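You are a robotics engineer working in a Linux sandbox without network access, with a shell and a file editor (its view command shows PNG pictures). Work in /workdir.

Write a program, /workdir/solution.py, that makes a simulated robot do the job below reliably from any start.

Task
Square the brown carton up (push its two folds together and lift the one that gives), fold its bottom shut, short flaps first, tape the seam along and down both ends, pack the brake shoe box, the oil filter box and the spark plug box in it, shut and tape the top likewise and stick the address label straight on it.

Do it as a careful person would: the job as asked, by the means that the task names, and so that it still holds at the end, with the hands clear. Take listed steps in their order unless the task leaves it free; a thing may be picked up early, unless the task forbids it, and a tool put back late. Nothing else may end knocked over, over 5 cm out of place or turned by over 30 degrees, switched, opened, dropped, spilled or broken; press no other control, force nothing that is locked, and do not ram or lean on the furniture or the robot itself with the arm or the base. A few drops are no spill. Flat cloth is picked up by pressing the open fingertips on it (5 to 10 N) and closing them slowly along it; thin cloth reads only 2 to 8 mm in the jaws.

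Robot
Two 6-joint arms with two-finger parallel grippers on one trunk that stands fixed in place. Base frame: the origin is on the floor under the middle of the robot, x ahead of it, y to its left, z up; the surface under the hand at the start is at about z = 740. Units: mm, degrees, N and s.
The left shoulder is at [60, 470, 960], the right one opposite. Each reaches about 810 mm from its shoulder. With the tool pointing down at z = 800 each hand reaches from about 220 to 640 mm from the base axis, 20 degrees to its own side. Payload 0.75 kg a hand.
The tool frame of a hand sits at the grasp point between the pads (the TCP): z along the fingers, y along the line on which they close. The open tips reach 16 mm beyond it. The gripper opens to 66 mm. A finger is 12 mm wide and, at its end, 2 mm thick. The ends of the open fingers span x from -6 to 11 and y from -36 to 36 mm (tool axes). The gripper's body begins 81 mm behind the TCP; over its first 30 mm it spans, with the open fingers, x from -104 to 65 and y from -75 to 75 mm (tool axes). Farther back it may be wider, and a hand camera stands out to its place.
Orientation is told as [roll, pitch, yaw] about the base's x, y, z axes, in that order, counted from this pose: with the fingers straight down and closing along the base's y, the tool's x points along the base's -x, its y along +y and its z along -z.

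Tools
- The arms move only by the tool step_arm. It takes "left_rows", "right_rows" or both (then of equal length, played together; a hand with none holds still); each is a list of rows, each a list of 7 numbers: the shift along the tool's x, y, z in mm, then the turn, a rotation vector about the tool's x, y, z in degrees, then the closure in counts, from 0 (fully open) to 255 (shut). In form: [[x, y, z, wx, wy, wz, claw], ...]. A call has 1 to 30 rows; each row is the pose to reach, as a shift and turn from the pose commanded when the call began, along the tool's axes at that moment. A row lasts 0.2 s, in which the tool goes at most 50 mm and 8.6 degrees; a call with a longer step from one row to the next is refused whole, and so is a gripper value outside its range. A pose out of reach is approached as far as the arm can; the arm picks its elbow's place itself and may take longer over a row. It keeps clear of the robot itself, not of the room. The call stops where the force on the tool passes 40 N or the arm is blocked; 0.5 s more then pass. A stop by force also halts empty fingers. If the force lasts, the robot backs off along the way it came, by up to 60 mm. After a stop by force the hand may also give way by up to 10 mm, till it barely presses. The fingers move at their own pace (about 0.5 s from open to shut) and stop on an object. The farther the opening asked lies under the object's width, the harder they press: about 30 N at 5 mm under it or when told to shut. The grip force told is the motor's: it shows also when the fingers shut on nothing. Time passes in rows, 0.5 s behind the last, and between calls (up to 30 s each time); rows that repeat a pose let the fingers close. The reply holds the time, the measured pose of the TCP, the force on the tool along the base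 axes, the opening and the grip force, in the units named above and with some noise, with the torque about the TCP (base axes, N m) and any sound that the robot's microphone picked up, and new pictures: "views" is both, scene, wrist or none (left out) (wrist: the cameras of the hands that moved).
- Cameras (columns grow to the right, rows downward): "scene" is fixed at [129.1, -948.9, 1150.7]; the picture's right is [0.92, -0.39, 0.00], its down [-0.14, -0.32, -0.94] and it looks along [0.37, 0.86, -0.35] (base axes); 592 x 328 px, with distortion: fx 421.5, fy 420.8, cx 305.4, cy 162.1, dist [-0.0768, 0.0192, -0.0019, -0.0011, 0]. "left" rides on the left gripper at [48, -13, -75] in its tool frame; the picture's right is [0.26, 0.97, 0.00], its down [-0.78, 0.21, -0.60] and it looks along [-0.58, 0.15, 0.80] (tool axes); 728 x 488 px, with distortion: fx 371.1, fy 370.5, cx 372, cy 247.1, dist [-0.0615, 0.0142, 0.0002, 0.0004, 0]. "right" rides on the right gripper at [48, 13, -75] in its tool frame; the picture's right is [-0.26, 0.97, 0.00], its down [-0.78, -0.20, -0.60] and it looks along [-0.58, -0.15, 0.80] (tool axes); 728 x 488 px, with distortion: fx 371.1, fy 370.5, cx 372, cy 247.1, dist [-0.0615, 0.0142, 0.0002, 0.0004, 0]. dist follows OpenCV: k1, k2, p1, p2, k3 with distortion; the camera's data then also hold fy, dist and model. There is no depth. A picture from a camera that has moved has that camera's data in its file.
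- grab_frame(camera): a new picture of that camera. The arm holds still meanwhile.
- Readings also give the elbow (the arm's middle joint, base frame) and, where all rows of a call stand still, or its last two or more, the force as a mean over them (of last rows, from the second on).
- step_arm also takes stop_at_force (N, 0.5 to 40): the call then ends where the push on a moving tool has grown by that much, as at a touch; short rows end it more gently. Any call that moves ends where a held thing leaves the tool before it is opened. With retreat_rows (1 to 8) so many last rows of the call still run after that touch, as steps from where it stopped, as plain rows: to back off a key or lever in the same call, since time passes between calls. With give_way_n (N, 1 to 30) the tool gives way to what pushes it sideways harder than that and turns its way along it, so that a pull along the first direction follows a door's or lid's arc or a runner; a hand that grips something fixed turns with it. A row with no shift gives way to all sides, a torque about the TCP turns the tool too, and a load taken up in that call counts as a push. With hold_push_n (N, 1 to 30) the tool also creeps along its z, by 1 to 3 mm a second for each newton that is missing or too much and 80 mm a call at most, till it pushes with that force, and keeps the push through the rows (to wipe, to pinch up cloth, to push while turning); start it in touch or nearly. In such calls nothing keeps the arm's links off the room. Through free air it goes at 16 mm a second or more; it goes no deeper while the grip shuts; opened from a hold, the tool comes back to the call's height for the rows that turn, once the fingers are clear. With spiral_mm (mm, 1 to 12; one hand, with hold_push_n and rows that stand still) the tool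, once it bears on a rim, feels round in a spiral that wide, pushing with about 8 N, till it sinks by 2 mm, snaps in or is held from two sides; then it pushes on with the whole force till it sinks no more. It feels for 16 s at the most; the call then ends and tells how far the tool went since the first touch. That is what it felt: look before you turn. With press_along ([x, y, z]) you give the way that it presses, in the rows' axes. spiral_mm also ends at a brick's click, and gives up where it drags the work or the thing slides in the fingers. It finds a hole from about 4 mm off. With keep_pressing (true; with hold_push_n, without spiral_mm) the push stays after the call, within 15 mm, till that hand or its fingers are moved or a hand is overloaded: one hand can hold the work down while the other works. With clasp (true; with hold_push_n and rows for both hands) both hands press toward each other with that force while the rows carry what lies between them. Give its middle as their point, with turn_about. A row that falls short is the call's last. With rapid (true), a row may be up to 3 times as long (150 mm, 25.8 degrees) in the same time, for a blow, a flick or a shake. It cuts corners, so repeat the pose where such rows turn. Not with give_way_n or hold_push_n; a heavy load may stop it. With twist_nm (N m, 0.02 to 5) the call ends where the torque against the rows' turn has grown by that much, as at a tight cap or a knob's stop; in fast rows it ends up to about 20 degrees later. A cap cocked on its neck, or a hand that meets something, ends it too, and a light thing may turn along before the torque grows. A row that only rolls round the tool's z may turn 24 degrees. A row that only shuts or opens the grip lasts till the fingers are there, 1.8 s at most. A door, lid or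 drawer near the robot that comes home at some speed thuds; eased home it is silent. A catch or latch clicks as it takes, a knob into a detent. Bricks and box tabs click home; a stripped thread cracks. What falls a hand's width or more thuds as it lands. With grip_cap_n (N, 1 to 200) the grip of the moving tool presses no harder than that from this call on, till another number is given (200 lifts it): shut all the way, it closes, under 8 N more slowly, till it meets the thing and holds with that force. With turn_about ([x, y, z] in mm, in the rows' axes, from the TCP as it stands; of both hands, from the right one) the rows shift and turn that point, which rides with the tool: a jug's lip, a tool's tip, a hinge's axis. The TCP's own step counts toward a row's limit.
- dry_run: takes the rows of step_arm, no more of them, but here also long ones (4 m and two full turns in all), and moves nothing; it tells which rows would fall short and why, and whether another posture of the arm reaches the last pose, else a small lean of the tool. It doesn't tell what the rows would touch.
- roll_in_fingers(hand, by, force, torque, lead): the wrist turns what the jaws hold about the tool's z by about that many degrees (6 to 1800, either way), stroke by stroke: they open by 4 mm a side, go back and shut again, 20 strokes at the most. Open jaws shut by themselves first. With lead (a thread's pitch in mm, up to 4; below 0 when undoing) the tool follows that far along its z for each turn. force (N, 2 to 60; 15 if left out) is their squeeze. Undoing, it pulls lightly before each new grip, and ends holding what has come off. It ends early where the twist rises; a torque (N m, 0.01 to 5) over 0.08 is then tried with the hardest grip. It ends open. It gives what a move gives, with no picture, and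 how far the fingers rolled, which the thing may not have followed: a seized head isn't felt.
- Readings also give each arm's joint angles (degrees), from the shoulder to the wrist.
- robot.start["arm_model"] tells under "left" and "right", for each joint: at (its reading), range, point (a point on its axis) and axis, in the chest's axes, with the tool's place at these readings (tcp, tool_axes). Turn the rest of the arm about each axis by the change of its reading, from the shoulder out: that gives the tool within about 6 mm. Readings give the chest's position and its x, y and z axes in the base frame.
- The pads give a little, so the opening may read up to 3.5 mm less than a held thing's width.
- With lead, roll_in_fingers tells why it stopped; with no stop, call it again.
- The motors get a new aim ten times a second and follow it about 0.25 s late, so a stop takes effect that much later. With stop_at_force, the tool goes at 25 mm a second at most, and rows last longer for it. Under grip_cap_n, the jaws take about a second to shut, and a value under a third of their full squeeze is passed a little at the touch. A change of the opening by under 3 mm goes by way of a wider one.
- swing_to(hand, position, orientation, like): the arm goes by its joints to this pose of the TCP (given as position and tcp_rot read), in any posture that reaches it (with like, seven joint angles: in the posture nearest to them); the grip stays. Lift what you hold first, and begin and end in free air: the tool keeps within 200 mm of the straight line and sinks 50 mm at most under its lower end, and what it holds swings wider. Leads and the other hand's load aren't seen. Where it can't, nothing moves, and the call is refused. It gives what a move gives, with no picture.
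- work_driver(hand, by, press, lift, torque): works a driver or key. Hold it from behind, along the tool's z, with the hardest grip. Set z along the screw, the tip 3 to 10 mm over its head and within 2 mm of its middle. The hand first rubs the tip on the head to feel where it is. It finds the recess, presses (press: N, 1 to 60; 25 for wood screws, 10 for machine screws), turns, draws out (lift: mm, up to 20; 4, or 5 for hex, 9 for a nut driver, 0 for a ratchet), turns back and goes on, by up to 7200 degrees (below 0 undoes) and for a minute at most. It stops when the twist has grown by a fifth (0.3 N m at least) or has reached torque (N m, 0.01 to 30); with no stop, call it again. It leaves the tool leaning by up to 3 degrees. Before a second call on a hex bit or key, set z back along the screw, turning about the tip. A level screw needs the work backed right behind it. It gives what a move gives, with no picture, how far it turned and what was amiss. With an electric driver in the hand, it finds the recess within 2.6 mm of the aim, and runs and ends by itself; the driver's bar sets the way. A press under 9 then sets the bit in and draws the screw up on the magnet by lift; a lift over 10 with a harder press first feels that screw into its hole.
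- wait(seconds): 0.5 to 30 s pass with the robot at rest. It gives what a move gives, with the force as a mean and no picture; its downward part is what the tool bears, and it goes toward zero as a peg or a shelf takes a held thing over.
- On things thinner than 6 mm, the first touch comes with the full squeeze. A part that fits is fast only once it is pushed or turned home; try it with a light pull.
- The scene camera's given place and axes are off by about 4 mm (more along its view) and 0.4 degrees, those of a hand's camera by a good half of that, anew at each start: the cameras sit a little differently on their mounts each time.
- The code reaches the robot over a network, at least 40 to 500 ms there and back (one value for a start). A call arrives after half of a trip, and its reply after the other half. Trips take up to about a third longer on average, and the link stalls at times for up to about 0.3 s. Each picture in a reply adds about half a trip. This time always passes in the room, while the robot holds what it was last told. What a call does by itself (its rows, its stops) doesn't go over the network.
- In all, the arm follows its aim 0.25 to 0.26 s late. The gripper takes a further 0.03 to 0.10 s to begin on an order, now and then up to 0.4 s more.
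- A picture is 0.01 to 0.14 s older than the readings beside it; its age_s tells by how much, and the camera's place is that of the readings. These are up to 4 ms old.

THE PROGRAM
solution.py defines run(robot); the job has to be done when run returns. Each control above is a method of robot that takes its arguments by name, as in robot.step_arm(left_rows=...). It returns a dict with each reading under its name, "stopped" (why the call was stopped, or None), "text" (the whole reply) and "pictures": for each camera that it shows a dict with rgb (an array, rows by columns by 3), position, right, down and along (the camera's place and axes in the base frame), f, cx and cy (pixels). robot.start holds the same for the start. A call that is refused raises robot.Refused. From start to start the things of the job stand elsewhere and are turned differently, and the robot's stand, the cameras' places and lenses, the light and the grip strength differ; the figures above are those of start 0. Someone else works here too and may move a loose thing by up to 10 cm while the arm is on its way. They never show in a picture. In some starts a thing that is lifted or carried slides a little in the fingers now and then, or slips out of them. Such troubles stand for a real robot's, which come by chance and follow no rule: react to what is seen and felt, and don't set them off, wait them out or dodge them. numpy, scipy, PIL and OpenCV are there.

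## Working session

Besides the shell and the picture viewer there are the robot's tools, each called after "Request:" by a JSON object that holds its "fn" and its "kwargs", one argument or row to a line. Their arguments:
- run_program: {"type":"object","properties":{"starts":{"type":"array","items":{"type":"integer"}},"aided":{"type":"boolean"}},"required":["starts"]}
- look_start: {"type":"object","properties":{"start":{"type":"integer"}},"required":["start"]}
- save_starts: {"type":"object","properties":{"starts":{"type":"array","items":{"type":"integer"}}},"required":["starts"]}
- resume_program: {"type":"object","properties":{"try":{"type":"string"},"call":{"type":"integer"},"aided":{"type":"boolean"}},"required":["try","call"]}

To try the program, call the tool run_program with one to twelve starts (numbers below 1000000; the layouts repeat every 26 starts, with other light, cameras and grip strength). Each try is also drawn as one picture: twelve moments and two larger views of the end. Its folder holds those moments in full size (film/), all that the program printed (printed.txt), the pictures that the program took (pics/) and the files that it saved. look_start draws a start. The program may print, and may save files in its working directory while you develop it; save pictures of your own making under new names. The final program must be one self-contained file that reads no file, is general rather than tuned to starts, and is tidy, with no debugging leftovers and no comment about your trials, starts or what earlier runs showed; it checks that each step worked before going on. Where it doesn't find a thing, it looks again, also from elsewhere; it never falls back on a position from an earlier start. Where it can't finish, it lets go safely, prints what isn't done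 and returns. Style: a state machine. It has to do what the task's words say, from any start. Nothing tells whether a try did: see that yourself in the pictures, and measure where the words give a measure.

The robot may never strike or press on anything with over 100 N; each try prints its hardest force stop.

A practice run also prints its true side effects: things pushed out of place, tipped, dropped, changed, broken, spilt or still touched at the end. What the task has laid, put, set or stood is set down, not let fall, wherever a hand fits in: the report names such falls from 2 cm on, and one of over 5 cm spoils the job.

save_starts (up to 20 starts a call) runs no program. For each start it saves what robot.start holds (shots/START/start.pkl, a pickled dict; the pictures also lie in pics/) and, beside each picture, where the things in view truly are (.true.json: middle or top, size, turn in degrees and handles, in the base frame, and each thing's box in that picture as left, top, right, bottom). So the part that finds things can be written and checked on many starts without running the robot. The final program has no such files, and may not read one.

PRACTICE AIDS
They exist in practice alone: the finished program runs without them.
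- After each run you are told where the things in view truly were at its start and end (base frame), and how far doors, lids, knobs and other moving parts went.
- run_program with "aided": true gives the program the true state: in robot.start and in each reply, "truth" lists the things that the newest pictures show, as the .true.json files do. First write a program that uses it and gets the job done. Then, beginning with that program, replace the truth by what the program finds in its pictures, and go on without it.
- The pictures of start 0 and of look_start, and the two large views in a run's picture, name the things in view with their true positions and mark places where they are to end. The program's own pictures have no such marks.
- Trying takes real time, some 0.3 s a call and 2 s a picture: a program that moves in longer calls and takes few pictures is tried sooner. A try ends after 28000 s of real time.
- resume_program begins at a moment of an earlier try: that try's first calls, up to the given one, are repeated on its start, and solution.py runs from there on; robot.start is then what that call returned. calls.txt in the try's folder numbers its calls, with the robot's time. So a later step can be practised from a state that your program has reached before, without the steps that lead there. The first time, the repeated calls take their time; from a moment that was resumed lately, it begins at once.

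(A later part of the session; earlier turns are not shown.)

```bash
cd /workdir/fin; cat way.py
```

```text
def tip_at(at, z, y, point=TIP):
    """The tool pose with the fingers along z, closing along y, and the tool's `point` at `at`."""
    R = aim(z, y)
    return pose(at - R @ point, R)


def leaning(R, about_x=(0,), about_y=(0,)):
    return np.array([R @ rx(a) @ ry(b) for a in about_x for b in about_y])


def one_finger(R, toward, width):
    """In tool axes, the tip of the finger that lies more `toward` a direction."""
    side = np.sign(R[:, :, 1] @ toward)
    return TIP - EZ + np.outer(side * (width / 2 + 1), EY)


def seam(carton):
    """Frame in the middle of the carton's upper face: x along the seam toward the right hand's side, z up."""
    near = carton.wall(carton.facing('right', SHORT_SIDES))
    return pose(carton.T[:3, 3] + 52.3 * EZ, rz(heading(near[:3, 2])))


def gun_on(face, x, z, lean=64.0):
    """The gun's frame with its roller at (x, z) of the seam's frame and its handle leaning ahead."""
    return face @ pose((x, 0, z), aim(EY, -EX) @ rz(lean)) @ pose(-ROLLER)


def gun_tipped(home, pitch, height, short):
    """The gun tipped up about its nose, which is `short` of its place on the table as long as the gun stands steeply."""
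    return home @ pose((150 - short * min(pitch / 30, 1), 0, height), ry(pitch)) @ pose((-150, 0, 0))


def label_grip(label, x, z, grip):
    """The tool pose with the fingertips x from the label's near end and z over it; `grip` is the hand's yaw and way up."""
    return label @ tip_at(vec(x - LABEL_LENGTH / 2, 0, z), rz(grip[0]) @ ry(25) @ EX, grip[1] * EZ)


def tippings(carton, end, via, goal, height=14.0):
    """Paths just over the table that bring one end of the carton up at `via` and go on to `goal` (x, y and turn of each)."""
    axis = EX if abs(carton.T[2, 0]) < 0.5 else EZ
    for angle in (-90, 90, -180, 180):
        if end * (carton.T[:3, :3] @ expm(angle * axis))[2, 1] > 0.9:
            stops = np.array([(*carton.T[:2, 3], 0, 0), (*via, 0), (*via, angle), (*goal, angle)])
            moments = [stops[0]]
            for a, b in zip(stops, stops[1:]):
                moments += list(np.linspace(a, b, 1 + math.ceil(np.abs((b - a) / (40, 40, 15, 15)).max()))[1:])
            path = [carton.but(pose((x, y, 0), rz(turn) @ carton.T[:3, :3] @ expm(roll * axis))) for x, y, turn, roll in moments]
            yield [carton, *[k.over_table(height) for k in path], path[-1].over_table(2)]


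GRIPPED_AT, USUAL_HOLD, HANGING, STRADDLE, HOLD_AT = -82.0, vec(-97, 0, 27, 83, -3.5), 84.0, 30.0, -90.0

# The gun has play in the fingers: these are its angles when it is pressed on the top and against the wall.
PLAY_ON_TOP, PLAY_ON_WALL = 3.5, -6.5


def strip(first):
    """The stages of a strip of tape: the roller's x and z in the seam's frame, the gun's lean, the push down and inward."""
    cut = [(113 + max(12, -26.6 * math.sin(math.radians(lean - 70.2))), -52, lean, 0, 3) for lean in (54, 46, 40, 34, 26)]
    return {'hover': [(first, 45, 64, 0, 0)], 'land': [(first, 13, 64, 0, 0), (first, 13, 64, 6, 0)],
            'along': [(x, 13, 64, 8.5, 0) for x in np.linspace(first, 106, 2 + int((106 - first) / 45))[1:]],
            'over': [(106, 18, 64, 0, 0), (137, 14, 64, 0, 0)], 'round': [(137, -6, 64, 0, 0), (128, -6, 64, 0, 0)],
            'against': [(125, -6, 64, 0, 2.5), (125, -9, 64, 0, 6)], 'down': [(125, -9, 64, 0, 6), (125, -52, 64, 0, 6)], 'cut': cut,
            'away': [(cut[-1][0], -52, 26, 0, 0), (160, -52, 26, 0, 0), (200, 80, 26, 0, 0)]}


class Planner:
    """Finds the hands' runs for the steps of the job, round the boxes in `blocks`; each plan is None if there is none."""

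    def __init__(self, arms, blocks):
        self.arm, self.blocks = arms, blocks

    def together(self, **keys):
        plan, beside = {}, None
        for hand in keys:
            plan[hand] = beside = choose(self.arm[hand], keys[hand], beside=beside)
            if not beside:
                return None
        return plan

    def passes(self, cartons, margin=8.0):
        need = min(margin, cartons[0].gap(self.blocks) - 1)
        return all(carton.gap(self.blocks) >= need for carton in cartons[1:])

    def path(self, carton, x, y, turn, stride):
        """The carton at even steps of a shift to (x, y) and a turn, on a bow if something is in the straight way."""
        shift = vec(x, y) - carton.T[:2, 3]
        for bow in ((0, 0), (-20, 0), (20, 0), (0, -25), (0, 25), (-45, 0), (45, 0)):
            steps = np.linspace(0, 1, 2 + int(max(abs(turn) / 15, np.linalg.norm(shift) / stride, 2 * any(bow))))
            path = [carton.moved(*(carton.T[:2, 3] + s * shift + math.sin(math.pi * s) * vec(*bow)), carton.yaw + s * turn) for s in steps]
            if self.passes(path):
                return path
        return None

    def viewpoint(self, hand, target, side, ranges, spread=35.0):
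        """The hand's camera looks at the target from about that side."""
        along = (AXES @ CAMERA[hand][:3, :3] @ rx(14))[:, :, 2]
        off = np.degrees(np.arccos(np.clip(along @ -unit(side), -1, 1)))
        near = off < spread
        poses = [poses_at(target - far * along[near], AXES[near], CAMERA[hand][:3, 3]) for far in ranges]
        cost = np.add.outer(np.arange(len(ranges)), 6 * (off[near] / spread) ** 2).ravel()
        return choose(self.arm[hand], [Key(np.concatenate(poses), self.blocks, cost, OPEN, False)])

    def drag(self, carton, x, y, turn):
        """Fingertips pressed on the flat carton draw it over the table; one hand will do if it need not turn."""
        path = self.path(carton, x, y, turn, 70)
        if not path:
            return None

        def keys(spot):
            at = [apply(k.T, spot + 6 * EZ) for k in path]
            pull = 4 * unit(at[-1] - at[0] + 1e-6) - 7 * EZ
            return [pointing(at[0] + 30 * EZ, self.blocks, -EZ, 50, touch=False), pointing(at[0], self.blocks, -EZ, 50, push=-7 * EZ),
                    *[pointing(p, self.blocks, -EZ, 50, push=pull) for p in at[1:]],
                    pointing(at[-1] + 30 * EZ, self.blocks, -EZ, 50, touch=False)]

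        spots = sorted((vec(a, b, 0) for a, b in ((-135, 0), (-100, 100), (-100, -100), (0, 110))), key=lambda p: -unit(p) @ path[len(path) // 2].T[1, :3])
        plan = next(filter(None, (self.together(left=keys(spot), right=keys(-spot)) for spot in spots[:3])), None)
        return plan if plan or turn else self.together(right=keys(0 * EX))

    def square(self, carton, squeeze=22.0):
        """The folds are pushed together, the right one is lifted, and the creases are bent on till the tube stays square.

        The left fingertips lie on the table and bear low on their fold; the right fingers overhang theirs.
        """
        C = pose((*carton.wall('front')[:2, 3], TABLE), rz(carton.yaw))

        def left(outward=0.0, height=0.0, push=0.0, tipped=0.0):
            return vec(110 - outward, 0, 2.4 + height) + ry(tipped) @ vec(-221, 0, 0), 45 + tipped / 4, push

        def right(angle, outward=0.0, height=0.0, push=0.0, tilt=0.0):
            return vec(113.5 + outward, 0, height - 3.5) + ry(-angle) @ vec(150, 0, 0), tilt + np.interp(angle, (18, 54), (9, 0)), push

        pushes = ((2, squeeze), (9, squeeze), (18, squeeze), (30, 4), (42, 3), (54, 2), (66, 2), (79, 1.5), (92, 1.5))
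        pairs = [(left(14, 28), right(carton.shear, 14, 28)), (left(9), right(carton.shear, 9))]
        pairs += [(left(push=push), right(max(angle, carton.shear), push=push if carton.shear < 20 else 2)) for angle, push in pushes]
        pairs += [(left(push=push, tipped=tipped), right(92, 0, -tipped / 10, push, tipped / 2.3)) for tipped, push in
                  ((12, 1.5), (24, 1.5), (36, 1.5), (46, 1.5), (28, 0), (12, 0), (0, 0))]
        pairs += [(left(22, 4), right(92, 30, tilt=10)), (left(36, 45), right(92, 50, 35, tilt=20))]
        opened = [carton.but(C @ pose(vec(0, 0, 3.5) + ry(-shear) @ vec(75, 0, 0)), shear) for shear in (30, 60, 90)]
        if min(k.gap(self.blocks) for k in opened) < 9:
            return None

        def run(hand, y, way=1, yaw=0):
            keys = []
            for at, tilt, push in (pair[hand == 'right'] for pair in pairs):
                if hand == 'left':
                    T, width = tip_at(at + y * EY, rz(yaw) @ ry(-tilt) @ -EZ, way * rz(yaw) @ EX, TIP + 2 * way * EY), SHUT
                else:
                    T, width, push = tip_at(at + y * EY, ry(tilt) @ -EZ, -EY, vec(-1.5, 0, 15)), OPEN - 2 * abs(y), -push
                keys.append(Key(C @ T, self.blocks, abs(y) / 150 + abs(yaw) / 15, width, push=push * C[:3, 0]))
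            return choose(self.arm[hand], keys)

        for yaws in ((0,), (-10, 10)):
            lefts = {y: min((run('left', y, way, yaw) for way in (1, -1) for yaw in yaws), key=cost_of) for y in (0, -22, 22)}
            best = min(({'left': left_run, 'right': left_run and run('right', y)} for y, left_run in lefts.items()), key=cost_of)
            if cost_of(best) < math.inf:
                return best
        return None

    def carry(self, path):
        """The carton is clasped between the open hands and goes through these poses."""
        if not self.passes(path):
            return None
        sides = SHORT_SIDES if abs(path[0].T[2, 0]) < 0.5 else LONG_SIDES
        tilts = np.arange(-48, 49, 6)
        slant = np.tile(np.abs(np.sin(np.radians(tilts))), 2)
        best = None
        for line in (0, 1):
            def key(carton, side, off, push=0.0):
                wall = carton.wall(side)
                R = np.concatenate([leaning(aim(-wall[:3, 2], way * wall[:3, line]), about_y=tilts) for way in (1, -1)])
                poses = poses_at(wall[:3, 3] + np.outer(1.5 + off + 5 * slant, wall[:3, 2]), R, TIP)
                return Key(poses, self.blocks + carton.blocks(), 3 * slant ** 2, OPEN, off < 5, -push * wall[:3, 2])

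            keys = {}
            for hand in HANDS:
                side = path[0].facing(hand, sides)
                keys[hand] = [key(path[0], side, 22), key(path[0], side, 0), *[key(k, side, 0, 6) for k in path],
                              key(path[-1], side, 0), key(path[-1], side, 22)]
            best = min(best, self.together(**keys), key=cost_of)
        return best

    def slide(self, carton, x, y, turn):
        """Two fingertips on opposite walls move the standing carton over the table."""
        path = self.path(carton, x, y, turn, 40)
        if not path:
            return None

        def key(k, side, off, push=0.0):
            at, out = k.wall(side)[:3, 3] + 10 * EZ, k.wall(side)[:3, 2]
            return pointing(at + (1.5 + off) * out, self.blocks + k.blocks(), -out - 0.5 * EZ, touch=off < 5, push=-push * out)

        keys = {}
        for hand in HANDS:
            side = carton.moved(x, y, carton.yaw + turn / 2).facing(hand)
            keys[hand] = [key(carton, side, 20), key(carton, side, 2), *[key(k, side, 2, 4.5) for k in path],
                          key(path[-1], side, 2), key(path[-1], side, 20)]
        return self.together(**keys)

    def short_flaps(self, carton, end):
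        """Each open hand folds a short flap in with one finger and pinches it against its wall, so that it stays down."""
        keys = {}
        for hand in HANDS:
            side = carton.facing(hand, SHORT_SIDES)
            wall, upright = carton.wall(side), carton.flap(side, end, 0)
            R = np.concatenate([leaning(aim(-EZ, way * wall[:3, 2]), way * np.arange(0, 25, 6), range(-24, 25, 6)) for way in (1, -1)])

            def key(at, blocks, width=OPEN, straight=0, **more):
                poses = [poses_at(at + x * wall[:3, 0], R, one_finger(R, -wall[:3, 2], width)) for x in (-12, 0, 12)]
                cost = np.tile(straight * (R[:, :, 2] @ wall[:3, 2] / 0.2) ** 2, 3)
                return Key(np.concatenate(poses), self.blocks + blocks, cost, width, **more)

            def rest(angle):
                return carton.folded(SHORT_SIDES, end, angle).blocks((side, end))

            first = carton.flap(side, end, min(carton.flaps[side, end], 0))
            keys[hand] = [key(apply(first, (0, 54, 22)), carton.blocks(), touch=False), key(apply(first, (0, 54, 2.5)), rest(0))]
            for angle in (15, 35, 55, 75, 95):
                flap = carton.flap(side, end, angle)
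                keys[hand].append(key(apply(flap, (0, 54, 2.5)), rest(angle), push=-3.5 * flap[:3, 2]))
            long_parts = carton.blocks()[:6]
            keys[hand] += [key(apply(upright, (0, -34, -52)), rest(125), straight=2, push=-2 * EZ),
                           key(apply(upright, (0, -36, -16)), long_parts, 17, 4, push=-2 * EZ)]
        return self.together(**keys)

    def holding(self, carton, height, push=0.0):
        """The left fingertips astride the seam at its far end, leaving room for the gun."""
        face = seam(carton)
        R = np.concatenate([rz(yaw) @ leaning(aim(-EZ, way * face[:3, 1]), about_y=range(-50, 51, 10)) for way in (1, -1) for yaw in (-12, 0, 12)])
        poses = poses_at(apply(face, (HOLD_AT, 0, height + 1)), R, TIP - EZ)
        blocks = self.blocks + carton.blocks() + GUN.at(gun_on(face, -55, 13)).blocks()
        return Key(poses, blocks, (R[:, :, 2] @ face[:3, 0] - 0.5) ** 2 * 8, STRADDLE, push=-push * EZ)

    def long_flaps(self, carton, end):
        """The hands fold the long flaps, the right one first; the left ends with a fingertip on each."""
        face, keys = seam(carton), {}
        sides = {hand: carton.facing(hand, LONG_SIDES) for hand in HANDS}
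        angles = {hand: np.linspace(carton.flaps[sides[hand], end] - 3, 90, count) for hand, count in zip(HANDS, (7, 6))}
        angles['right'] = np.append(angles['right'], 90)
        stages = [carton.but(flaps={(sides[hand], end): angles[hand][i] for hand in HANDS}) for i in range(7)]

        def key(hand, stage, off, push=0.0):
            aside = np.interp(stage.flaps[sides['left'], end], (35, 75), (0, 55)) * (hand == 'right')
            flap, out = stage.flap(sides[hand], end), carton.wall(sides[hand])[:3, 2]
            blocks = self.blocks + (stage.blocks() if off > 5 else stage.blocks((sides[hand], end)))
            at = apply(flap, (0, 61, 1.5 + off)) + (HOLD_AT + aside) * face[:3, 0]
            how = dict(touch=off < 5, push=-push * flap[:3, 2])
            if hand == 'right':
                return pointing(at, blocks, -flap[:3, 2] - EZ - 0.6 * out - 0.6 * face[:3, 0], **how)
            rolls = np.linspace(0, min(90 - stage.flaps[sides[hand], end], 80), 6)
            R = np.concatenate([leaning(aim(-flap[:3, 2], way * flap[:3, 1]), way * rolls, range(-50, 51, 10)) for way in (1, -1)])
            if off > 5:
                at = at - 12 * flap[:3, 2] - 30 * R[:, :, 2]
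            return Key(poses_at(at, R, one_finger(R, -flap[:3, 1], STRADDLE)), blocks, width=STRADDLE, **how)

        for hand in HANDS:
            keys[hand] = [key(hand, stages[0], 20), key(hand, stages[0], 1), *[key(hand, stage, 1, 4.5) for stage in stages[1:]]]
        keys['left'][-1] = self.holding(stages[-1], 0, 5)
        return self.together(**keys)

    def hold(self, carton):
        return self.together(left=[self.holding(carton, 25), self.holding(carton, 0), self.holding(carton, 0, 5)])

    def brace(self, carton):
        """The left fingertips against the far wall."""
        face = seam(carton)
        return self.together(left=[pointing(apply(face, (-113.5 - off, 0, -27)), self.blocks + carton.blocks(), face[:3, 0] - EZ, touch=off < 5)
                                   for off in (25, 1)])

    def spread(self, carton):
        """The long top flaps are bent outward, to make room for the hand."""
        keys = {}
        for hand, along in zip(HANDS, (-1, 1)):
            side, ahead = carton.facing(hand, LONG_SIDES), along * seam(carton)[:3, 0]

            def key(angle, off, push=0.0, height=0.0):
                stage = carton.folded(LONG_SIDES, TOP, angle)
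                flap = stage.flap(side, TOP)
                at = apply(flap, (0, 58, -1.5 - off)) - 5 * ahead + height * EZ
                return pointing(at, self.blocks + stage.blocks((side, TOP)), -EZ - 0.9 * ahead, 35, push=push * flap[:3, 2])

            first = max(carton.flaps[long, TOP] for long in LONG_SIDES)
            keys[hand] = [key(first, 16, height=50), key(first, 16), key(first, 1),
                          *[key(angle, 1, 5) for angle in np.linspace(first, -75, 5)[1:]], key(-45, 1), key(-25, 10), key(-25, 10, height=70)]
        return self.together(**keys)

    def tape(self, carton, first, hold):
        keys = [Key(gun_on(seam(carton), x, z, lean) @ inv(gun_in_hand(np.append(hold[:4], play))), self.blocks + carton.blocks(), width=22, touch=False)
                for x, z, lean, down, inward in sum(strip(first).values(), [])
                for play in [PLAY_ON_TOP if down else PLAY_ON_WALL if inward else hold[4]]]
        return self.together(right=keys)

    def carry_gun(self, goal, hold, blocks=()):
        """The hand goes to a pose by an even turn, which keeps the hanging gun's weight from twisting it in the fingers."""
        arm = self.arm['right']
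        held = [ball for T, half in GUN.at(gun_in_hand(hold)).blocks() for ball in balls((-half, half), T)]
        shifts = np.array(list(itertools.product((-80, -40, 0, 40), (-60, 0, 60), (-40, 0, 40, 80, 120))))
        keys = []
        for s in np.linspace(0, 1, 7)[1:]:
            T, bulge = blend(arm.goal, goal, s), math.sin(math.pi * s)
            keys.append(Key([pose(bulge * shift) @ T for shift in shifts], self.blocks + list(blocks),
                            (((shifts - 40 * EZ) / 60) ** 2).sum(1), 22, False, held=held if s < 1 else ()))
        return choose(arm, keys, arm.q)

    def pick_gun(self, home):
        """The handle is gripped from above and drawn up, the nose staying on the table till the gun hangs."""
        stages = ((0, 100, 0), (0, 29, 0), (30, 150, 10), (60, 283, 12), (80, 353, 28))
        return choose(self.arm['right'], [Key(home @ pose((GRIPPED_AT + ahead, HANDLE_MIDDLE[1], z), ry(-tilt) @ DOWN), self.blocks, width=54, touch=False)
                                          for ahead, z, tilt in stages])

    def lay_gun(self, home, hold, start=None):
        """The gun's nose is set on the table, if need be short of its place, and its handle lowered."""
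        def key(short, pitch, height):
            slipped = vec(*hold[:3], min(hold[3], pitch * max(hold[3] / HANGING, 1.17)), 0)
            return Key(gun_tipped(home, pitch, height, short) @ inv(gun_in_hand(slipped)), self.blocks, short / 120, 22, False)

        stages = [(HANGING, height) for height in (40, 10, 0)] + [(pitch, 0) for pitch in np.linspace(70, 0, 8)]
        return min((choose(self.arm['right'], [key(short, *stage) for stage in stages], start) for short in (0, 35, 70, 105, 140)), key=cost_of)

    def pinch_label(self, hand, label, grip, carton):
        return choose(self.arm[hand], [Key(label_grip(label, x, z, grip), self.blocks + carton.blocks(), (grip[0] / 20) ** 2, 26)
                                       for x, z in ((-40, 12), (-15, 0), (17, 0), (18, 20), (22, 50), (22, 100))])

    def lay_label(self, hand, place, grip, carton):
        """One hand brings the label and slides out from under it while the other presses it on."""
        blocks, ahead = self.blocks + carton.blocks(), place[:3, 0]
        sunk = self.blocks + carton.over_table(-14).blocks()
        bring = [Key(label_grip(place, x, z, grip), sunk, width=12) for x, z in ((17, 100), (17, 6), (17, 6), (-10, 5), (-50, 5), (-70, 60))]
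        press = [pointing(apply(place, (15, 0, z)), blocks, -EZ - ahead, 40, touch=z < 5, push=-push * EZ)
                 for z, push in ((60, 0), (30, 0), (1, 0), (1, 8), (1, 0), (30, 0))]
        return self.together(**{hand: bring, other(hand): press})

    def dab(self, at, carton):
        """The hand that does it more easily presses on a point."""
        keys = [pointing(at + z * EZ, self.blocks + carton.blocks(), -EZ, 50, touch=z < 5, push=-push * EZ)
                for z, push in ((25, 0), (1, 0), (1, 8), (1, 0), (25, 0))]
        return min((self.together(**{hand: keys}) for hand in HANDS), key=cost_of)

    def reach_inside(self, carton):
        """Whether the left hand gets down to all of the carton's floor."""
        face, plan = seam(carton), {}
        R = np.concatenate([leaning(aim(-EZ, way * face[:3, 0]), about_y=range(-20, 21, 10)) for way in (1, -1)])
        for spot in itertools.product((-36, 36), (-35, 35)):
            plan[spot] = choose(self.arm['left'], [Key(poses_at(apply(face, (*spot, z)), R, TIP), self.blocks, width=OPEN) for z in (50, -85)])
        return plan if all(plan.values()) else None

    def pick_box(self, hand, box, carton):
        """The runs that can take a box from above, the upright grips first; each knows the hand's pose on the box as `grip`."""
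        blocks, width, spare = self.blocks + carton.blocks(), min(box.size[1] + 16, OPEN), box.size[0] / 2 - 22
        turns_of_box = (0, 180, 90, 270) if box.size[0] == box.size[1] else (0, 180)
        for (roll, along), pitch, yaw in itertools.product(((0, 0), (0, spare), (0, -spare), (12, 0), (-12, 0)), (0, -10, 10, -20, 20, -30, 30), turns_of_box):
            tips = pose(0 * EX, rz(yaw)) @ pose((along, 0, box.size[2] - min(18, box.size[2] - 8) + abs(roll) / 4), DOWN)
            hand_on = pose(0 * EX, ry(pitch)) @ pose(-TIP)
            cost = (pitch / 25) ** 2 + abs(along) / 8 + abs(roll) / 3
            at = box.T @ tips @ pose(0 * EX, rx(roll)) @ hand_on
            run = choose(self.arm[hand], [Key(raised(at, s * carton.rise(box.T)), blocks, cost, width, False) for s in (1, 0, 1)])
            if run:
                run.grip = tips @ hand_on
                yield run

    def shift_box(self, hand, box, places, costs, carton):
        """The grip on a box and the place for it that go best together: their cost, and runs to pick it up and set it down."""
        arm, blocks, best = self.arm[hand], self.blocks + carton.blocks(), (math.inf, None, None)
        rolls = (0, -6, 6, -12, 12)
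        places = np.concatenate([places @ pose(box.size[1] / 2 * abs(math.radians(roll)) * EZ, rx(roll)) for roll in rolls])
        costs = np.concatenate([costs + (roll / 7) ** 2 for roll in rolls])
        for pick in sorted(self.pick_box(hand, box, carton), key=cost_of):
            if pick.cost + min(costs, default=0) > best[0]:
                break
            _, poses, cost = Key(places @ pick.grip, blocks, costs, box.size[1] + 8, False).options(arm)
            for T, spent in zip(poses[:6], cost):
                put = choose(arm, [Key(raised(T, s * carton.rise(T)), blocks, width=box.size[1] + 8, touch=False) for s in (1, 0.5, 0)])
                if put and pick.cost + put.cost + spent < best[0]:
                    best = (pick.cost + put.cost + spent, pick, put)
        return best


def footprints(box, xs, ys, yaws, frame):
    """Frames for a box on a grid in a frame, and points round its foot in each."""
    local = np.array([pose((x, y, 0), rz(yaw)) for yaw in yaws for x in xs for y in ys])
    rim = box.at(np.eye(4)).rim()
    return frame @ local, local[:, :2, 3], rim @ local[:, :3, :3].transpose(0, 2, 1) + local[:, None, :3, 3]


# Where each box goes: along and across the carton, and whether it lies on the first box.
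PACKING = {'brake shoe box': (35, 0, False), 'oil filter box': (28, 8, False), 'spark plug box': (23, 0, True)}
FLOOR = 7.0


def room_in_carton(rim, top):
    """How far a box's rim, in the seam's frame, is from the long walls and from where the short flaps sweep."""
    swept = math.sqrt(max(FLAP ** 2 - (TABLE + FLOOR + 95 - top) ** 2, 0))
    return 75.5 - np.abs(rim[..., 1]).max(-1), LONG / 2 - swept - np.abs(rim[..., 0]).max(-1)


def places_in(carton, name, box, packed):
    """Where a box can go in the carton, on its floor or on a box that is large enough, and what each place costs."""
    face, found = seam(carton), []
    for under in [None] + [mate for mate in packed if min(mate.size[:2] - box.size[:2]) > 10]:
        level = under.T[2, 3] + under.size[2] if under else TABLE + FLOOR
        frame = raised(face, level + 3 - face[2, 3])
        places, at, rim = footprints(box, range(-60, 61, 2), range(-45, 46, 5), range(0, 180, 30), frame)
        side, ends = room_in_carton(rim, level + box.size[2])
        keep = (side > 4) & (ends > 2)
        points = apply(frame, rim[keep])
        gap = distances(points, [b for mate in packed if mate is not under for b in mate.blocks()], 20, -np.inf).min(1)
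        if under:
            gap = np.minimum(gap, 8 + (under.size[:2] / 2 - np.abs(apply(inv(under.T), points)[..., :2])).min((1, 2)))
        *best, stacked = PACKING[name]
        cost = np.linalg.norm((np.abs(at[keep]) - best) * (1.5, 0.2), axis=1) + (np.maximum(12 - np.minimum(gap, side[keep]), 0) / 3) ** 2
        found.append((places[keep][gap > 4], cost[gap > 4] + 20 * (stacked != bool(under))))
    return [np.concatenate(part) for part in zip(*found)]
```

```bash
cat /tmp/dry_all.txt | cut -c1-220; cd /workdir/fin; cat pln.py mot.py
```

```text
104 (0) OK sim 1236 cpu 166  (bl)(ol)(sl) square[drag 355,-249,-74][drag 351,-245,-87] stand[to 360,-167,-105] F turn[slide 360,-170,73] MOVEDs[239. 256.] flip[to 339,29,80] spread pack(bl) pack(ol) pack(sl) pack fold_sh
105 (1) OK sim 1237 cpu 260  (bl)(sl) square[drag 406,-314,-112][drag 408,-314,-94]<42s> stand[to 401,-87,-107]<45s> F turn[slide 400,-90,73]<33s> flip[to 419,27,80] spread pack(bl) pack(ol) pack(sl) pack fold_sh[slide 4
106 (2) OK sim 1232 cpu 178  (ol)(sl) square[drag 351,-190,-88][drag 350,-171,-86] MOVEDs[364. 355.] stand[to 343,-98,-85] F turn[slide 400,-110,73] flip[to 329,-171,90]<25s> spread[slide 300,-10,80] pack(bl) pack(ol) pa
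107 (3) OK sim 1179 cpu 159  (sl) square stand[to 382,-92,-107] F turn[slide 400,-90,73] flip[to 328,-173,88]<34s> spread[slide 340,-10,80] pack(bl) pack(ol) pack(sl) pack fold_sh[slide 380,-90,73] fold_lo tape turn[slid
108 (4) OK sim 1238 cpu 149  (ol)(sl) square[drag 365,-194,-95] stand[to 381,-83,-107] F turn[slide 400,-90,73] flip[to 317,7,80] spread pack(bl) pack(ol) pack(sl) pack fold_sh[slide 380,-110,73] fold_lo tape turn[slide 
109 (5) OK sim 1188 cpu 165  (bl)(sl) square[drag 353,-189,-93] MOVEDo[346. 285.] stand[to 384,-88,-108] F turn[slide 380,-110,73] flip[to 368,-169,92]<34s> spread[slide 360,-30,70] pack(bl) pack(ol) pack(sl) pack F turn
110 (6) OK sim 1203 cpu 171  (bl)(sl) square[drag 406,-152,-93] MOVEDs[387. 459.] stand[to 445,-69,-110] F turn[slide 440,-90,73] flip[to 410,-113,88]<32s> spread[slide 420,10,70] pack(bl) pack(ol) pack(sl) pack fold_sh[
111 (7) OK sim 1251 cpu 196  (bl)(sl) MOVEDb[283. 445.] square[drag 345,-107,-94] stand[to 383,-92,-107] F turn[slide 400,-90,73] flip[to 403,-89,73]<29s> spread[slide 380,10,80] pack(bl) pack(ol) pack(sl) pack fold_sh[s
112 (8) OK sim 1175 cpu 166  (bl)(sl) square[drag 366,-68,-95] stand[to 405,-89,-106] F turn[slide 400,-90,73] flip[to 400,32,79] spread pack(bl) pack(ol) pack(sl) pack fold_sh[slide 400,-110,73]<26s> fold_lo tape turn[s
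113 (9) OK sim 1153 cpu 143  (sl) square[drag 404,-169,-86] stand[to 444,-70,-108] F turn[slide 440,-90,73] flip[to 422,26,80] spread pack(bl) pack(ol) pack(sl) pack fold_sh[slide 420,-110,73] fold_lo tape turn[slide 440
114 (10) OK sim 1124 cpu 150  (bl) square[drag 347,-192,-92] stand[to 383,-110,-109] F turn[slide 380,-110,73]<28s> flip[to 320,9,79]<27s> spread pack(bl) pack(ol) pack(sl) pack F turn[slide 360,-110,-107] take_la
115 (11) OK sim 1233 cpu 193  (bl)(sl) square[drag 390,-112,-93] MOVEDs[386. 418.] stand[to 401,-89,-107] F turn[slide 400,-90,73] flip[to 371,-105,89]<42s> spread[slide 400,10,80] pack(bl) pack(ol) pack(sl) pack fold_sh
116 (12) FAILED sim 135 cpu 46  (sl) square[drag 332,-169,-91]
      !square: Trouble('there is no place where the arms can work on the carton') square:444>drag_flat:70>drag_flat:477>best_spot:181
      square
      !square: Trouble('there is no place where the arms can work on the carton') square:444>drag_flat:70>drag_flat:477>best_spot:181
      square
      !square: Trouble('there is no place where the arms can work on the carton') square:444>drag_flat:70>drag_flat:477>best_spot:181
      square
      !square: Trouble('there is no place where the arms can work on the carton') square:444>drag_flat:70>drag_flat:477>best_spot:181
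     
117 (13) OK sim 1238 cpu 214  (bl)(sr) square[drag 329,-214,-89][drag 337,-231,-87][drag 329,-210,-89][drag 328,-228,-89]<32s> stand[to 339,-126,-106] F turn[slide 380,-150,73]<30s> flip[to 295,-8,90] spread pack(bl) pac
118 (14) OK sim 1184 cpu 207  (bl)(ol) MOVEDs[274. 322.] square stand[to 380,-87,-106]<27s> F turn[slide 380,-110,73]<36s> flip[to 341,16,79]<26s> spread pack(bl) pack(ol) pack(sl) pack fold_sh[slide 360,-110,73] fold_lo
119 (15) OK sim 1156 cpu 173  (bl)(sl) MOVEDs[615. 334.] square stand[to 442,-75,-107] F turn[slide 440,-90,73]<26s> flip[to 421,31,81] spread pack(bl) pack(ol) pack(sl) pack fold_sh[slide 420,-110,73]<30s> fold_lo tape 
120 (16) OK sim 1216 cpu 189  (bl)(ol)(sl) square[drag 350,-166,-89] stand[to 379,-91,-109] F turn[slide 400,-110,73]<28s> flip[to 336,9,80]<25s> spread pack(bl) pack(ol) pack(sl) pack fold_sh[slide 380,-110,73] fold_lo 
121 (17) OK sim 1235 cpu 257  (bl)(sl) square[drag 323,-210,-86]<26s> stand[to 325,-172,-90] fold_sh[slide 340,-130,-107]<28s> fold_lo tape turn[slide 380,-150,73]<28s> flip[to 327,-171,104]<33s> spread[slide 300,10,80]<


def turns(axis, degrees):
    """Rotations about one axis by many angles."""
    return Rot.from_rotvec(np.outer(degrees, axis), degrees=True).as_matrix()


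def poses_at(at, R, point):
    """Tool poses with the axes R that put the tool's `point` at `at`."""
    T = np.tile(np.eye(4), (len(R), 1, 1))
    T[:, :3, :3], T[:, :3, 3] = R, at - np.einsum('nij,nj->ni', R, np.broadcast_to(point, (len(R), 3)))
    return T


def all_axes():
    """Tool axes spread evenly over all that point level or down."""
    axes = []
    for tilt in range(0, 91, 10):
        for around in np.linspace(0, 360, 1 + int(32 * math.sin(math.radians(tilt))), endpoint=False):
            axes.append(rz(around) @ ry(tilt) @ rz(-around) @ DOWN @ turns(EZ, range(0, 360, 18)))
    return np.concatenate(axes)


AXES = all_axes()


def ik_all(shoulder, T):
    """Joint angles for many poses."""
    T = inv(shoulder) @ T
    w = T[:, :3, 3] - WRIST * T[:, :3, 2]
    r = np.hypot(w[:, 0], w[:, 1])
    c = np.clip((r * r + w[:, 2] ** 2 - UPPER ** 2 - FORE ** 2) / (2 * UPPER * FORE), -1, 1)
    bend = np.arccos(c)
    q1 = np.degrees(np.arctan2(w[:, 1], w[:, 0]))
    q2 = np.degrees(np.arctan2(r, w[:, 2]) - np.arctan2(FORE * np.sin(bend), UPPER + FORE * c)) - UPPER_BEND
    q3 = np.degrees(bend) + UPPER_BEND
    M = (turns(EZ, q1) @ turns(EY, q2 + q3)).transpose(0, 2, 1) @ T[:, :3, :3]
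    q5 = np.degrees(np.arccos(np.clip(M[:, 2, 2], -1, 1)))
    q4, q6 = np.degrees(np.arctan2(M[:, 1, 2], M[:, 0, 2])), np.degrees(np.arctan2(M[:, 2, 1], -M[:, 2, 0]))
    return np.column_stack([q1, q2, q3, q4, q5, q6])


class Key:
    """A moment of a move: the poses that would do, their costs, what must stay clear, and the push to have."""

    def __init__(self, poses, blocks, cost=0.0, width=0.0, touch=True, push=(0, 0, 0), held=()):
        self.poses, self.blocks, self.width, self.touch = np.reshape(poses, (-1, 4, 4)), list(blocks), width, touch
        self.cost, self.push, self.held = np.zeros(len(self.poses)) + cost, np.array(push, float), held

    def options(self, arm, more=(), most=200):
        """Joint angles, poses and costs of the choices that are in reach and clear, also of the boxes in `more`."""
        q = ik_all(arm.shoulder, self.poses)
        room = np.minimum(np.minimum(q - arm.offset - Q_LO, Q_HI - q + arm.offset).min(1), q[:, 2] - 22)
        cost = self.cost + (np.maximum(14 - room, 0) / 5) ** 2 + arm.whim * (np.abs(q).sum(1) % 1)
        keep = np.flatnonzero(room > 3.5)
        keep = keep[np.argsort(cost[keep])][:4 * most]
        q, T, cost = q[keep], self.poses[keep], cost[keep]
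        if not len(q):
            return q, T, cost
        blocks = [*self.blocks, *more, NEAR_STAND]
        shape = np.array([*hand_balls(self.width, 12 if self.touch else 0), *self.held])
        share = np.clip((15 - shape[:, 2]) / 60, 0.1, 1) if self.touch else 1
        world = shape[:, :3] @ T[:, :3, :3].transpose(0, 2, 1) + T[:, None, :3, 3]
        gap = ((distances(world, blocks, 56) - shape[:, 3]) / share).min(1)
        elbow = apply(arm.shoulder, turns(EZ, q[:, 0]) @ turns(EY, q[:, 1]) @ vec(60, 0, 300))
        wrist = T[:, :3, 3] - WRIST * T[:, :3, 2]
        forearm = elbow[:, None] + np.linspace(0.3, 1, 8)[:, None] * (wrist - elbow)[:, None]
        gap = np.minimum(gap, distances(forearm, blocks, 60).min(1) - 38)
        cost = cost + (np.maximum(20 - gap, 0) / 5) ** 2
        keep = np.flatnonzero(gap > 2)
        keep = keep[np.argsort(cost[keep])][:2 * most]
        return q[keep], T[keep], cost[keep]


def pointing(at, blocks, toward, spread=60.0, **more):
    """The shut fingertips at a point, the hand pointing roughly `toward`."""
    off = np.degrees(np.arccos(np.clip(AXES[:, :, 2] @ unit(toward), -1, 1)))
    near = off < spread
    return Key(poses_at(at, AXES[near], TIP - EZ), blocks, 2 * (off[near] / spread) ** 2, **more)


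class Run:
    """One hand's way through its keys: a pose, joint angles and a push for each."""

    def __init__(self, keys, poses, q, cost):
        self.poses, self.q, self.cost = poses, q, cost
        self.pushes, self.widths = [key.push for key in keys], [key.width for key in keys]


def choose(arm, keys, start=None, beside=None):
    """The cheapest smooth run through the keys, clear of the other hand's run; None if there is none."""
    layers, before, total = [], None if start is None else start[None], np.zeros(1)
    for i, key in enumerate(keys):
        at = min(i, len(beside.poses) - 1) if beside else 0
        q, T, cost = key.options(arm, hand_blocks(beside.poses[at], beside.widths[at]) if beside else ())
        if not len(q):
            return None
        if before is None:
            total, came = cost + np.abs(q - arm.q) @ vec(0, 0, 0, 1, 1, 1) / 200, None
        else:
            step = np.abs(q[:, None] - before[None])
            ways = total + (step[..., 3:] ** 2).sum(-1) / 400 + np.where(step.max(-1) > 60, np.inf, 0)
            total, came = cost + ways.min(1), ways.argmin(1)
        layers.append((q, T, came))
        before = q
    k, poses, angles = int(total.argmin()), [], []
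    for q, T, came in layers[::-1]:
        poses.insert(0, T[k])
        angles.insert(0, q[k])
        k = None if came is None else came[k]
    between = [blend(A, B, s) for A, B in zip(poses, poses[1:]) for s in (0.25, 0.5, 0.75, 1)]
    if np.isfinite(total.min()) and arm.reaches(between, angles[0]):
        return Run(keys, poses, angles, float(total.min()))
    return None


def cost_of(plan):
    """The cost of a run, or of the runs of a plan together."""
    if not plan:
        return math.inf
    return plan.cost if isinstance(plan, Run) else sum(map(cost_of, plan.values()))


# Servo model, per joint: sag (degrees per N m of weight), friction at rest and its growth with the load.
SAG = vec(0, 0.154, 0.11, 0.6, 0.4, 0)
STICK = vec(0.24, 0.15, 0.10, 0.30, 0.12, 0.42)
STICK_LOAD = vec(0, 0.07, 0.085, 0.1, 0.06, 0.5)
FLEX = vec(0, 0.02, -0.16, 0, 0, 0)
GIVE = vec(0.78, 0.2, 0.17, 0.6, 0.4, 2.0)
PARK = vec(0, -20, 115, 0, 80, 0)
OPEN, SHUT = 66.0, 0.0
NO_PUSH = np.zeros(3)


class Trouble(Exception):
    """A step did not work."""


class NoWay(Trouble):
    """An arm cannot get to a pose."""


class Stopped(Trouble):
    """The robot ended a move early."""


def other(hand):
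    return HANDS[hand == 'left']


class Arm:
    """One arm: turns true tool poses into commands, allowing for its mount, joint offsets, sag and friction."""

    def __init__(self, hand, reading):
        self.hand, self.shoulder, self.offset = hand, SHOULDER[hand], np.zeros(6)
        self.empty()
        self.take(reading)
        self.opening, self.adrift, self.whim = self.width, True, 0.0
        self.adopt()

    def empty(self):
        """No load (mass, centre), nothing held (name, boxes in tool axes); pushes act at the fingertips."""
        self.load, self.holds, self.held, self.point = (0.0, np.zeros(3)), None, [], TIP

    def take(self, reading):
        self.read = read_pose(self.hand, reading)
        q = ik(SHOULDER[self.hand], self.read, joints(self.hand, reading))
        self.q_read = joints(self.hand, reading) if q is None else q
        self.width = reading[self.hand + '_gripper_width']

    def adopt(self):
        """Takes the pose that the arm is in as its goal."""
        self.sent, self.q, self.goal = self.read.copy(), self.bent() + self.offset, self.actual
        self.way, self.bias, self.press = np.zeros(6), np.zeros(6), NO_PUSH

    def weight(self, q):
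        T, P, A = chain(self.shoulder, q)
        tau = np.zeros(6)
        for mass, at, n in ((0.8, (P[1] + P[2]) / 2, 2), (0.75, (P[2] + P[3]) / 2, 3),
                            (1.0, apply(T, (0, 0, -120)), 6), (self.load[0], apply(T, self.load[1]), 6)):
            d = at - P[:n]
            tau[:n] += 0.00981 * mass * (A[:n, 1] * d[:, 0] - A[:n, 0] * d[:, 1])
        return tau

    def bent(self):
        return self.q_read + FLEX * self.weight(self.q_read)

    @property
    def actual(self):
        return fk(self.shoulder, self.bent() + self.offset)

    def lag(self):
        """Where the pushing point is, seen from where it should be."""
        return apply(self.actual, self.point) - apply(self.goal, self.point)

    def blocks(self):
        held = [(self.goal @ T, half) for T, half in self.held]
        return hand_blocks(self.goal, self.width) + link_blocks(self.shoulder, self.q) + held

    def step(self, q, way, press=NO_PUSH):
        """A moment of a move, with the pose to command for it."""
        tau, (T, P, A) = self.weight(q), chain(self.shoulder, q)
        aimed = q - self.offset - (FLEX + SAG) * tau + way * (STICK + STICK_LOAD * np.abs(tau)) + self.bias
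        if press.any():
            aimed += GIVE * (A * np.cross(apply(T, self.point) - P, press)).sum(1) / 1000
        aimed = np.clip(aimed, np.maximum(Q_LO + 0.1, (-180, -180, 17, -180, -180, -180)), Q_HI - 0.1)
        return T, q, way, press, self.opening, fk(SHOULDER[self.hand], aimed)

    def row(self, opening, command):
        D = inv(self.sent) @ command
        return [*map(float, D[:3, 3]), *map(float, logm(D[:3, :3])), min(255, max(0, round(255 * (1 - opening / OPEN))))]

    def reaches(self, poses, q):
        for T in poses:
            q = ik(self.shoulder, T, q)
            if q is None or slack(q - self.offset) < 1.5:
                return False
        return True


class Body:
    """Both arms."""

    def __init__(self, robot):
        self.robot = robot
        self.arm = {h: Arm(h, robot.start) for h in HANDS}

    def call(self, name, **arguments):
        try:
            reply = getattr(self.robot, name)(**arguments)
        except self.robot.Refused as why:
            raise NoWay(f'{name} was refused: {why}')
        if 'left_position' in reply:
            for arm in self.arm.values():
                arm.take(reply)
        return reply

    def move(self, poses=None, press=None, widths=None, speed=8.0, turn=4.0, hold=0):
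        """Plays tool poses, the hands in step; `press` holds the push to have at each pose, or at the last."""
        plan = {h: np.reshape(p, (-1, 4, 4)) for h, p in (poses or {}).items()}
        for h in {**(widths or {}), **(press or {})}:
            plan.setdefault(h, self.arm[h].goal[None])
            self.arm[h].opening = (widths or {}).get(h, self.arm[h].opening)
        count, keys = max(len(p) for p in plan.values()), {}
        for h, p in plan.items():
            arm = self.arm[h]
            push = np.reshape((press or {}).get(h, arm.press), (-1, 3))
            push = push if len(push) == count else np.linspace(arm.press, push[-1], count + 1)[1:]
            keys[h] = [(arm.goal, arm.press)] + [(p[min(i, len(p) - 1)], push[i]) for i in range(count)]
        rows = {h: [] for h in plan}
        for i in range(count):
            gaps = [(*apart(k[i][0], k[i + 1][0]), np.linalg.norm(k[i + 1][1] - k[i][1])) for k in keys.values()]
            n = max(1, math.ceil((np.array(gaps) / (speed, turn, 2.0)).max() - 1e-6))
            for h, k in keys.items():
                (A, a), (B, b) = k[i], k[i + 1]
                rows[h] += [(blend(A, B, s), a + s * (b - a)) for s in np.arange(1, n + 1) / n]
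        steps = {h: [] for h in plan}
        for h in plan:
            arm = self.arm[h]
            q, way, turning = arm.q, arm.way, arm.q
            for T, push in rows[h] + rows[h][-1:] * hold:
                q = ik(arm.shoulder, T, q)
                if q is None or slack(q - arm.offset) < min(0.5, slack(arm.q - arm.offset) - 0.5):
                    raise NoWay(f'the {h} arm does not reach {np.round(T[:3, 3])}')
                moved = np.abs(q - turning) > 0.06
                way, turning = np.where(moved, np.sign(q - turning), way), np.where(moved, q, turning)
                steps[h].append(arm.step(q, way, push))
        self.send(steps)

    def play(self, plan, first, last, **how):
        """Plays the keys from `first` to `last` of each hand's run."""
        self.move({h: run.poses[first:last + 1] for h, run in plan.items()},
                  {h: run.pushes[first:last + 1] for h, run in plan.items()}, **how)

    def send(self, steps):
        spread, before = {h: [] for h in steps}, {h: self.arm[h].sent for h in steps}
        for row in zip(*steps.values()):
            n = max(1, math.ceil((np.array([apart(before[h], s[-1]) for h, s in zip(steps, row)]) / (49.0, 8.4)).max()))
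            for h, s in zip(steps, row):
                spread[h] += [(*s[:-1], blend(before[h], s[-1], (k + 1) / n)) for k in range(n)]
                before[h] = s[-1]
        total = len(next(iter(spread.values())))
        size = math.ceil(total / math.ceil(total / 30))
        for first in range(0, total, size):
            rows = {h + '_rows': [self.arm[h].row(*step[-2:]) for step in s[first:first + size]] for h, s in spread.items()}
            reply = self.call('step_arm', **rows)
            stopped = reply['stopped'] or 'out of reach' in reply['text'] and 'a pose was out of reach'
            for h, s in spread.items():
                arm = self.arm[h]
                arm.goal, arm.q, arm.way, arm.press, _, arm.sent = s[first:first + size][-1]
                if stopped:
                    arm.adopt()
                    arm.adrift = True
            if stopped:
                raise Stopped(stopped)

    def grip(self, hand, width):
        self.move(widths={hand: width}, hold=3)
        return self.arm[hand].width

    def travel(self, hand, q, blocks, width=None):
        """Goes through free air to these joint angles, round the obstacles and the other arm."""
        arm = self.arm[hand]
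        width = arm.opening if width is None else width
        held = [ball for T, half in arm.held for ball in balls((-half, half), T)]
        blocks = [*blocks, *self.arm[other(hand)].blocks()]
        if Room(arm, blocks, arm.width if held else width, held).gap(q) < 1:
            raise NoWay(f'something is where the {hand} hand has to go')
        passing = arm.opening if held else min(width, arm.opening)
        path = Room(arm, blocks, arm.width if held else passing, held).way(arm.q, q)
        if path is None:
            raise NoWay(f'the {hand} arm finds no clear way')
        arm.bias, arm.opening, steps, before = np.zeros(6), passing, [], arm.q
        for p in path:
            n = 1 + int(np.max(np.abs(p - before) / (3.5, 3.5, 4.5, 6, 6, 7)) * (1.6 if held else 1))
            way = np.where(np.abs(p - before) > 0.06, np.sign(p - before), arm.way)
            steps += [arm.step(before + s * (p - before), way) for s in np.arange(1, n + 1) / n]
            before = p
        arm.opening = width
        self.send({hand: steps + [arm.step(q, way)] * 2 * (width > passing)})
        if arm.adrift:
            self.anchor(arm)

    def anchor(self, arm):
        """Rows are relative, so after a stop the command is tied to a known pose again."""
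        like = np.insert((arm.q - arm.offset) * SIGN[arm.hand], 2, 0)
        with contextlib.suppress(NoWay):
            arm.adrift = bool(self.call('swing_to', hand=arm.hand, position=arm.sent[:3, 3].tolist(),
                                        orientation=to_rpy(arm.sent[:3, :3]).tolist(), like=like.tolist())['stopped'])

    def catch_up(self, *hands):
        """Hands that slide something over the table go on by as much as they trail."""
        with contextlib.suppress(NoWay):
            self.move({h: pose(-np.clip(self.arm[h].lag(), -15, 15) * (1, 1, 0)) @ self.arm[h].goal for h in hands}, speed=5)

    def settle(self, *hands, within=1.2):
        """Takes out what is left of the error in free air."""
        for _ in range(3):
            steps = {}
            for arm in (self.arm[h] for h in hands):
                off, turned = apart(arm.actual, arm.goal)
                if off > within or turned > within * 0.7:
                    error = arm.q - arm.bent() - arm.offset
                    big = np.abs(error) > 0.05
                    arm.bias = arm.bias + np.where(big & ((np.sign(error) == arm.way) | (np.abs(error) > 0.4)), error, 0)
                    steps[arm.hand] = [arm.step(arm.q, np.where(big, np.sign(error), arm.way), arm.press)]
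            if not steps:
                return
            self.send(steps)
```

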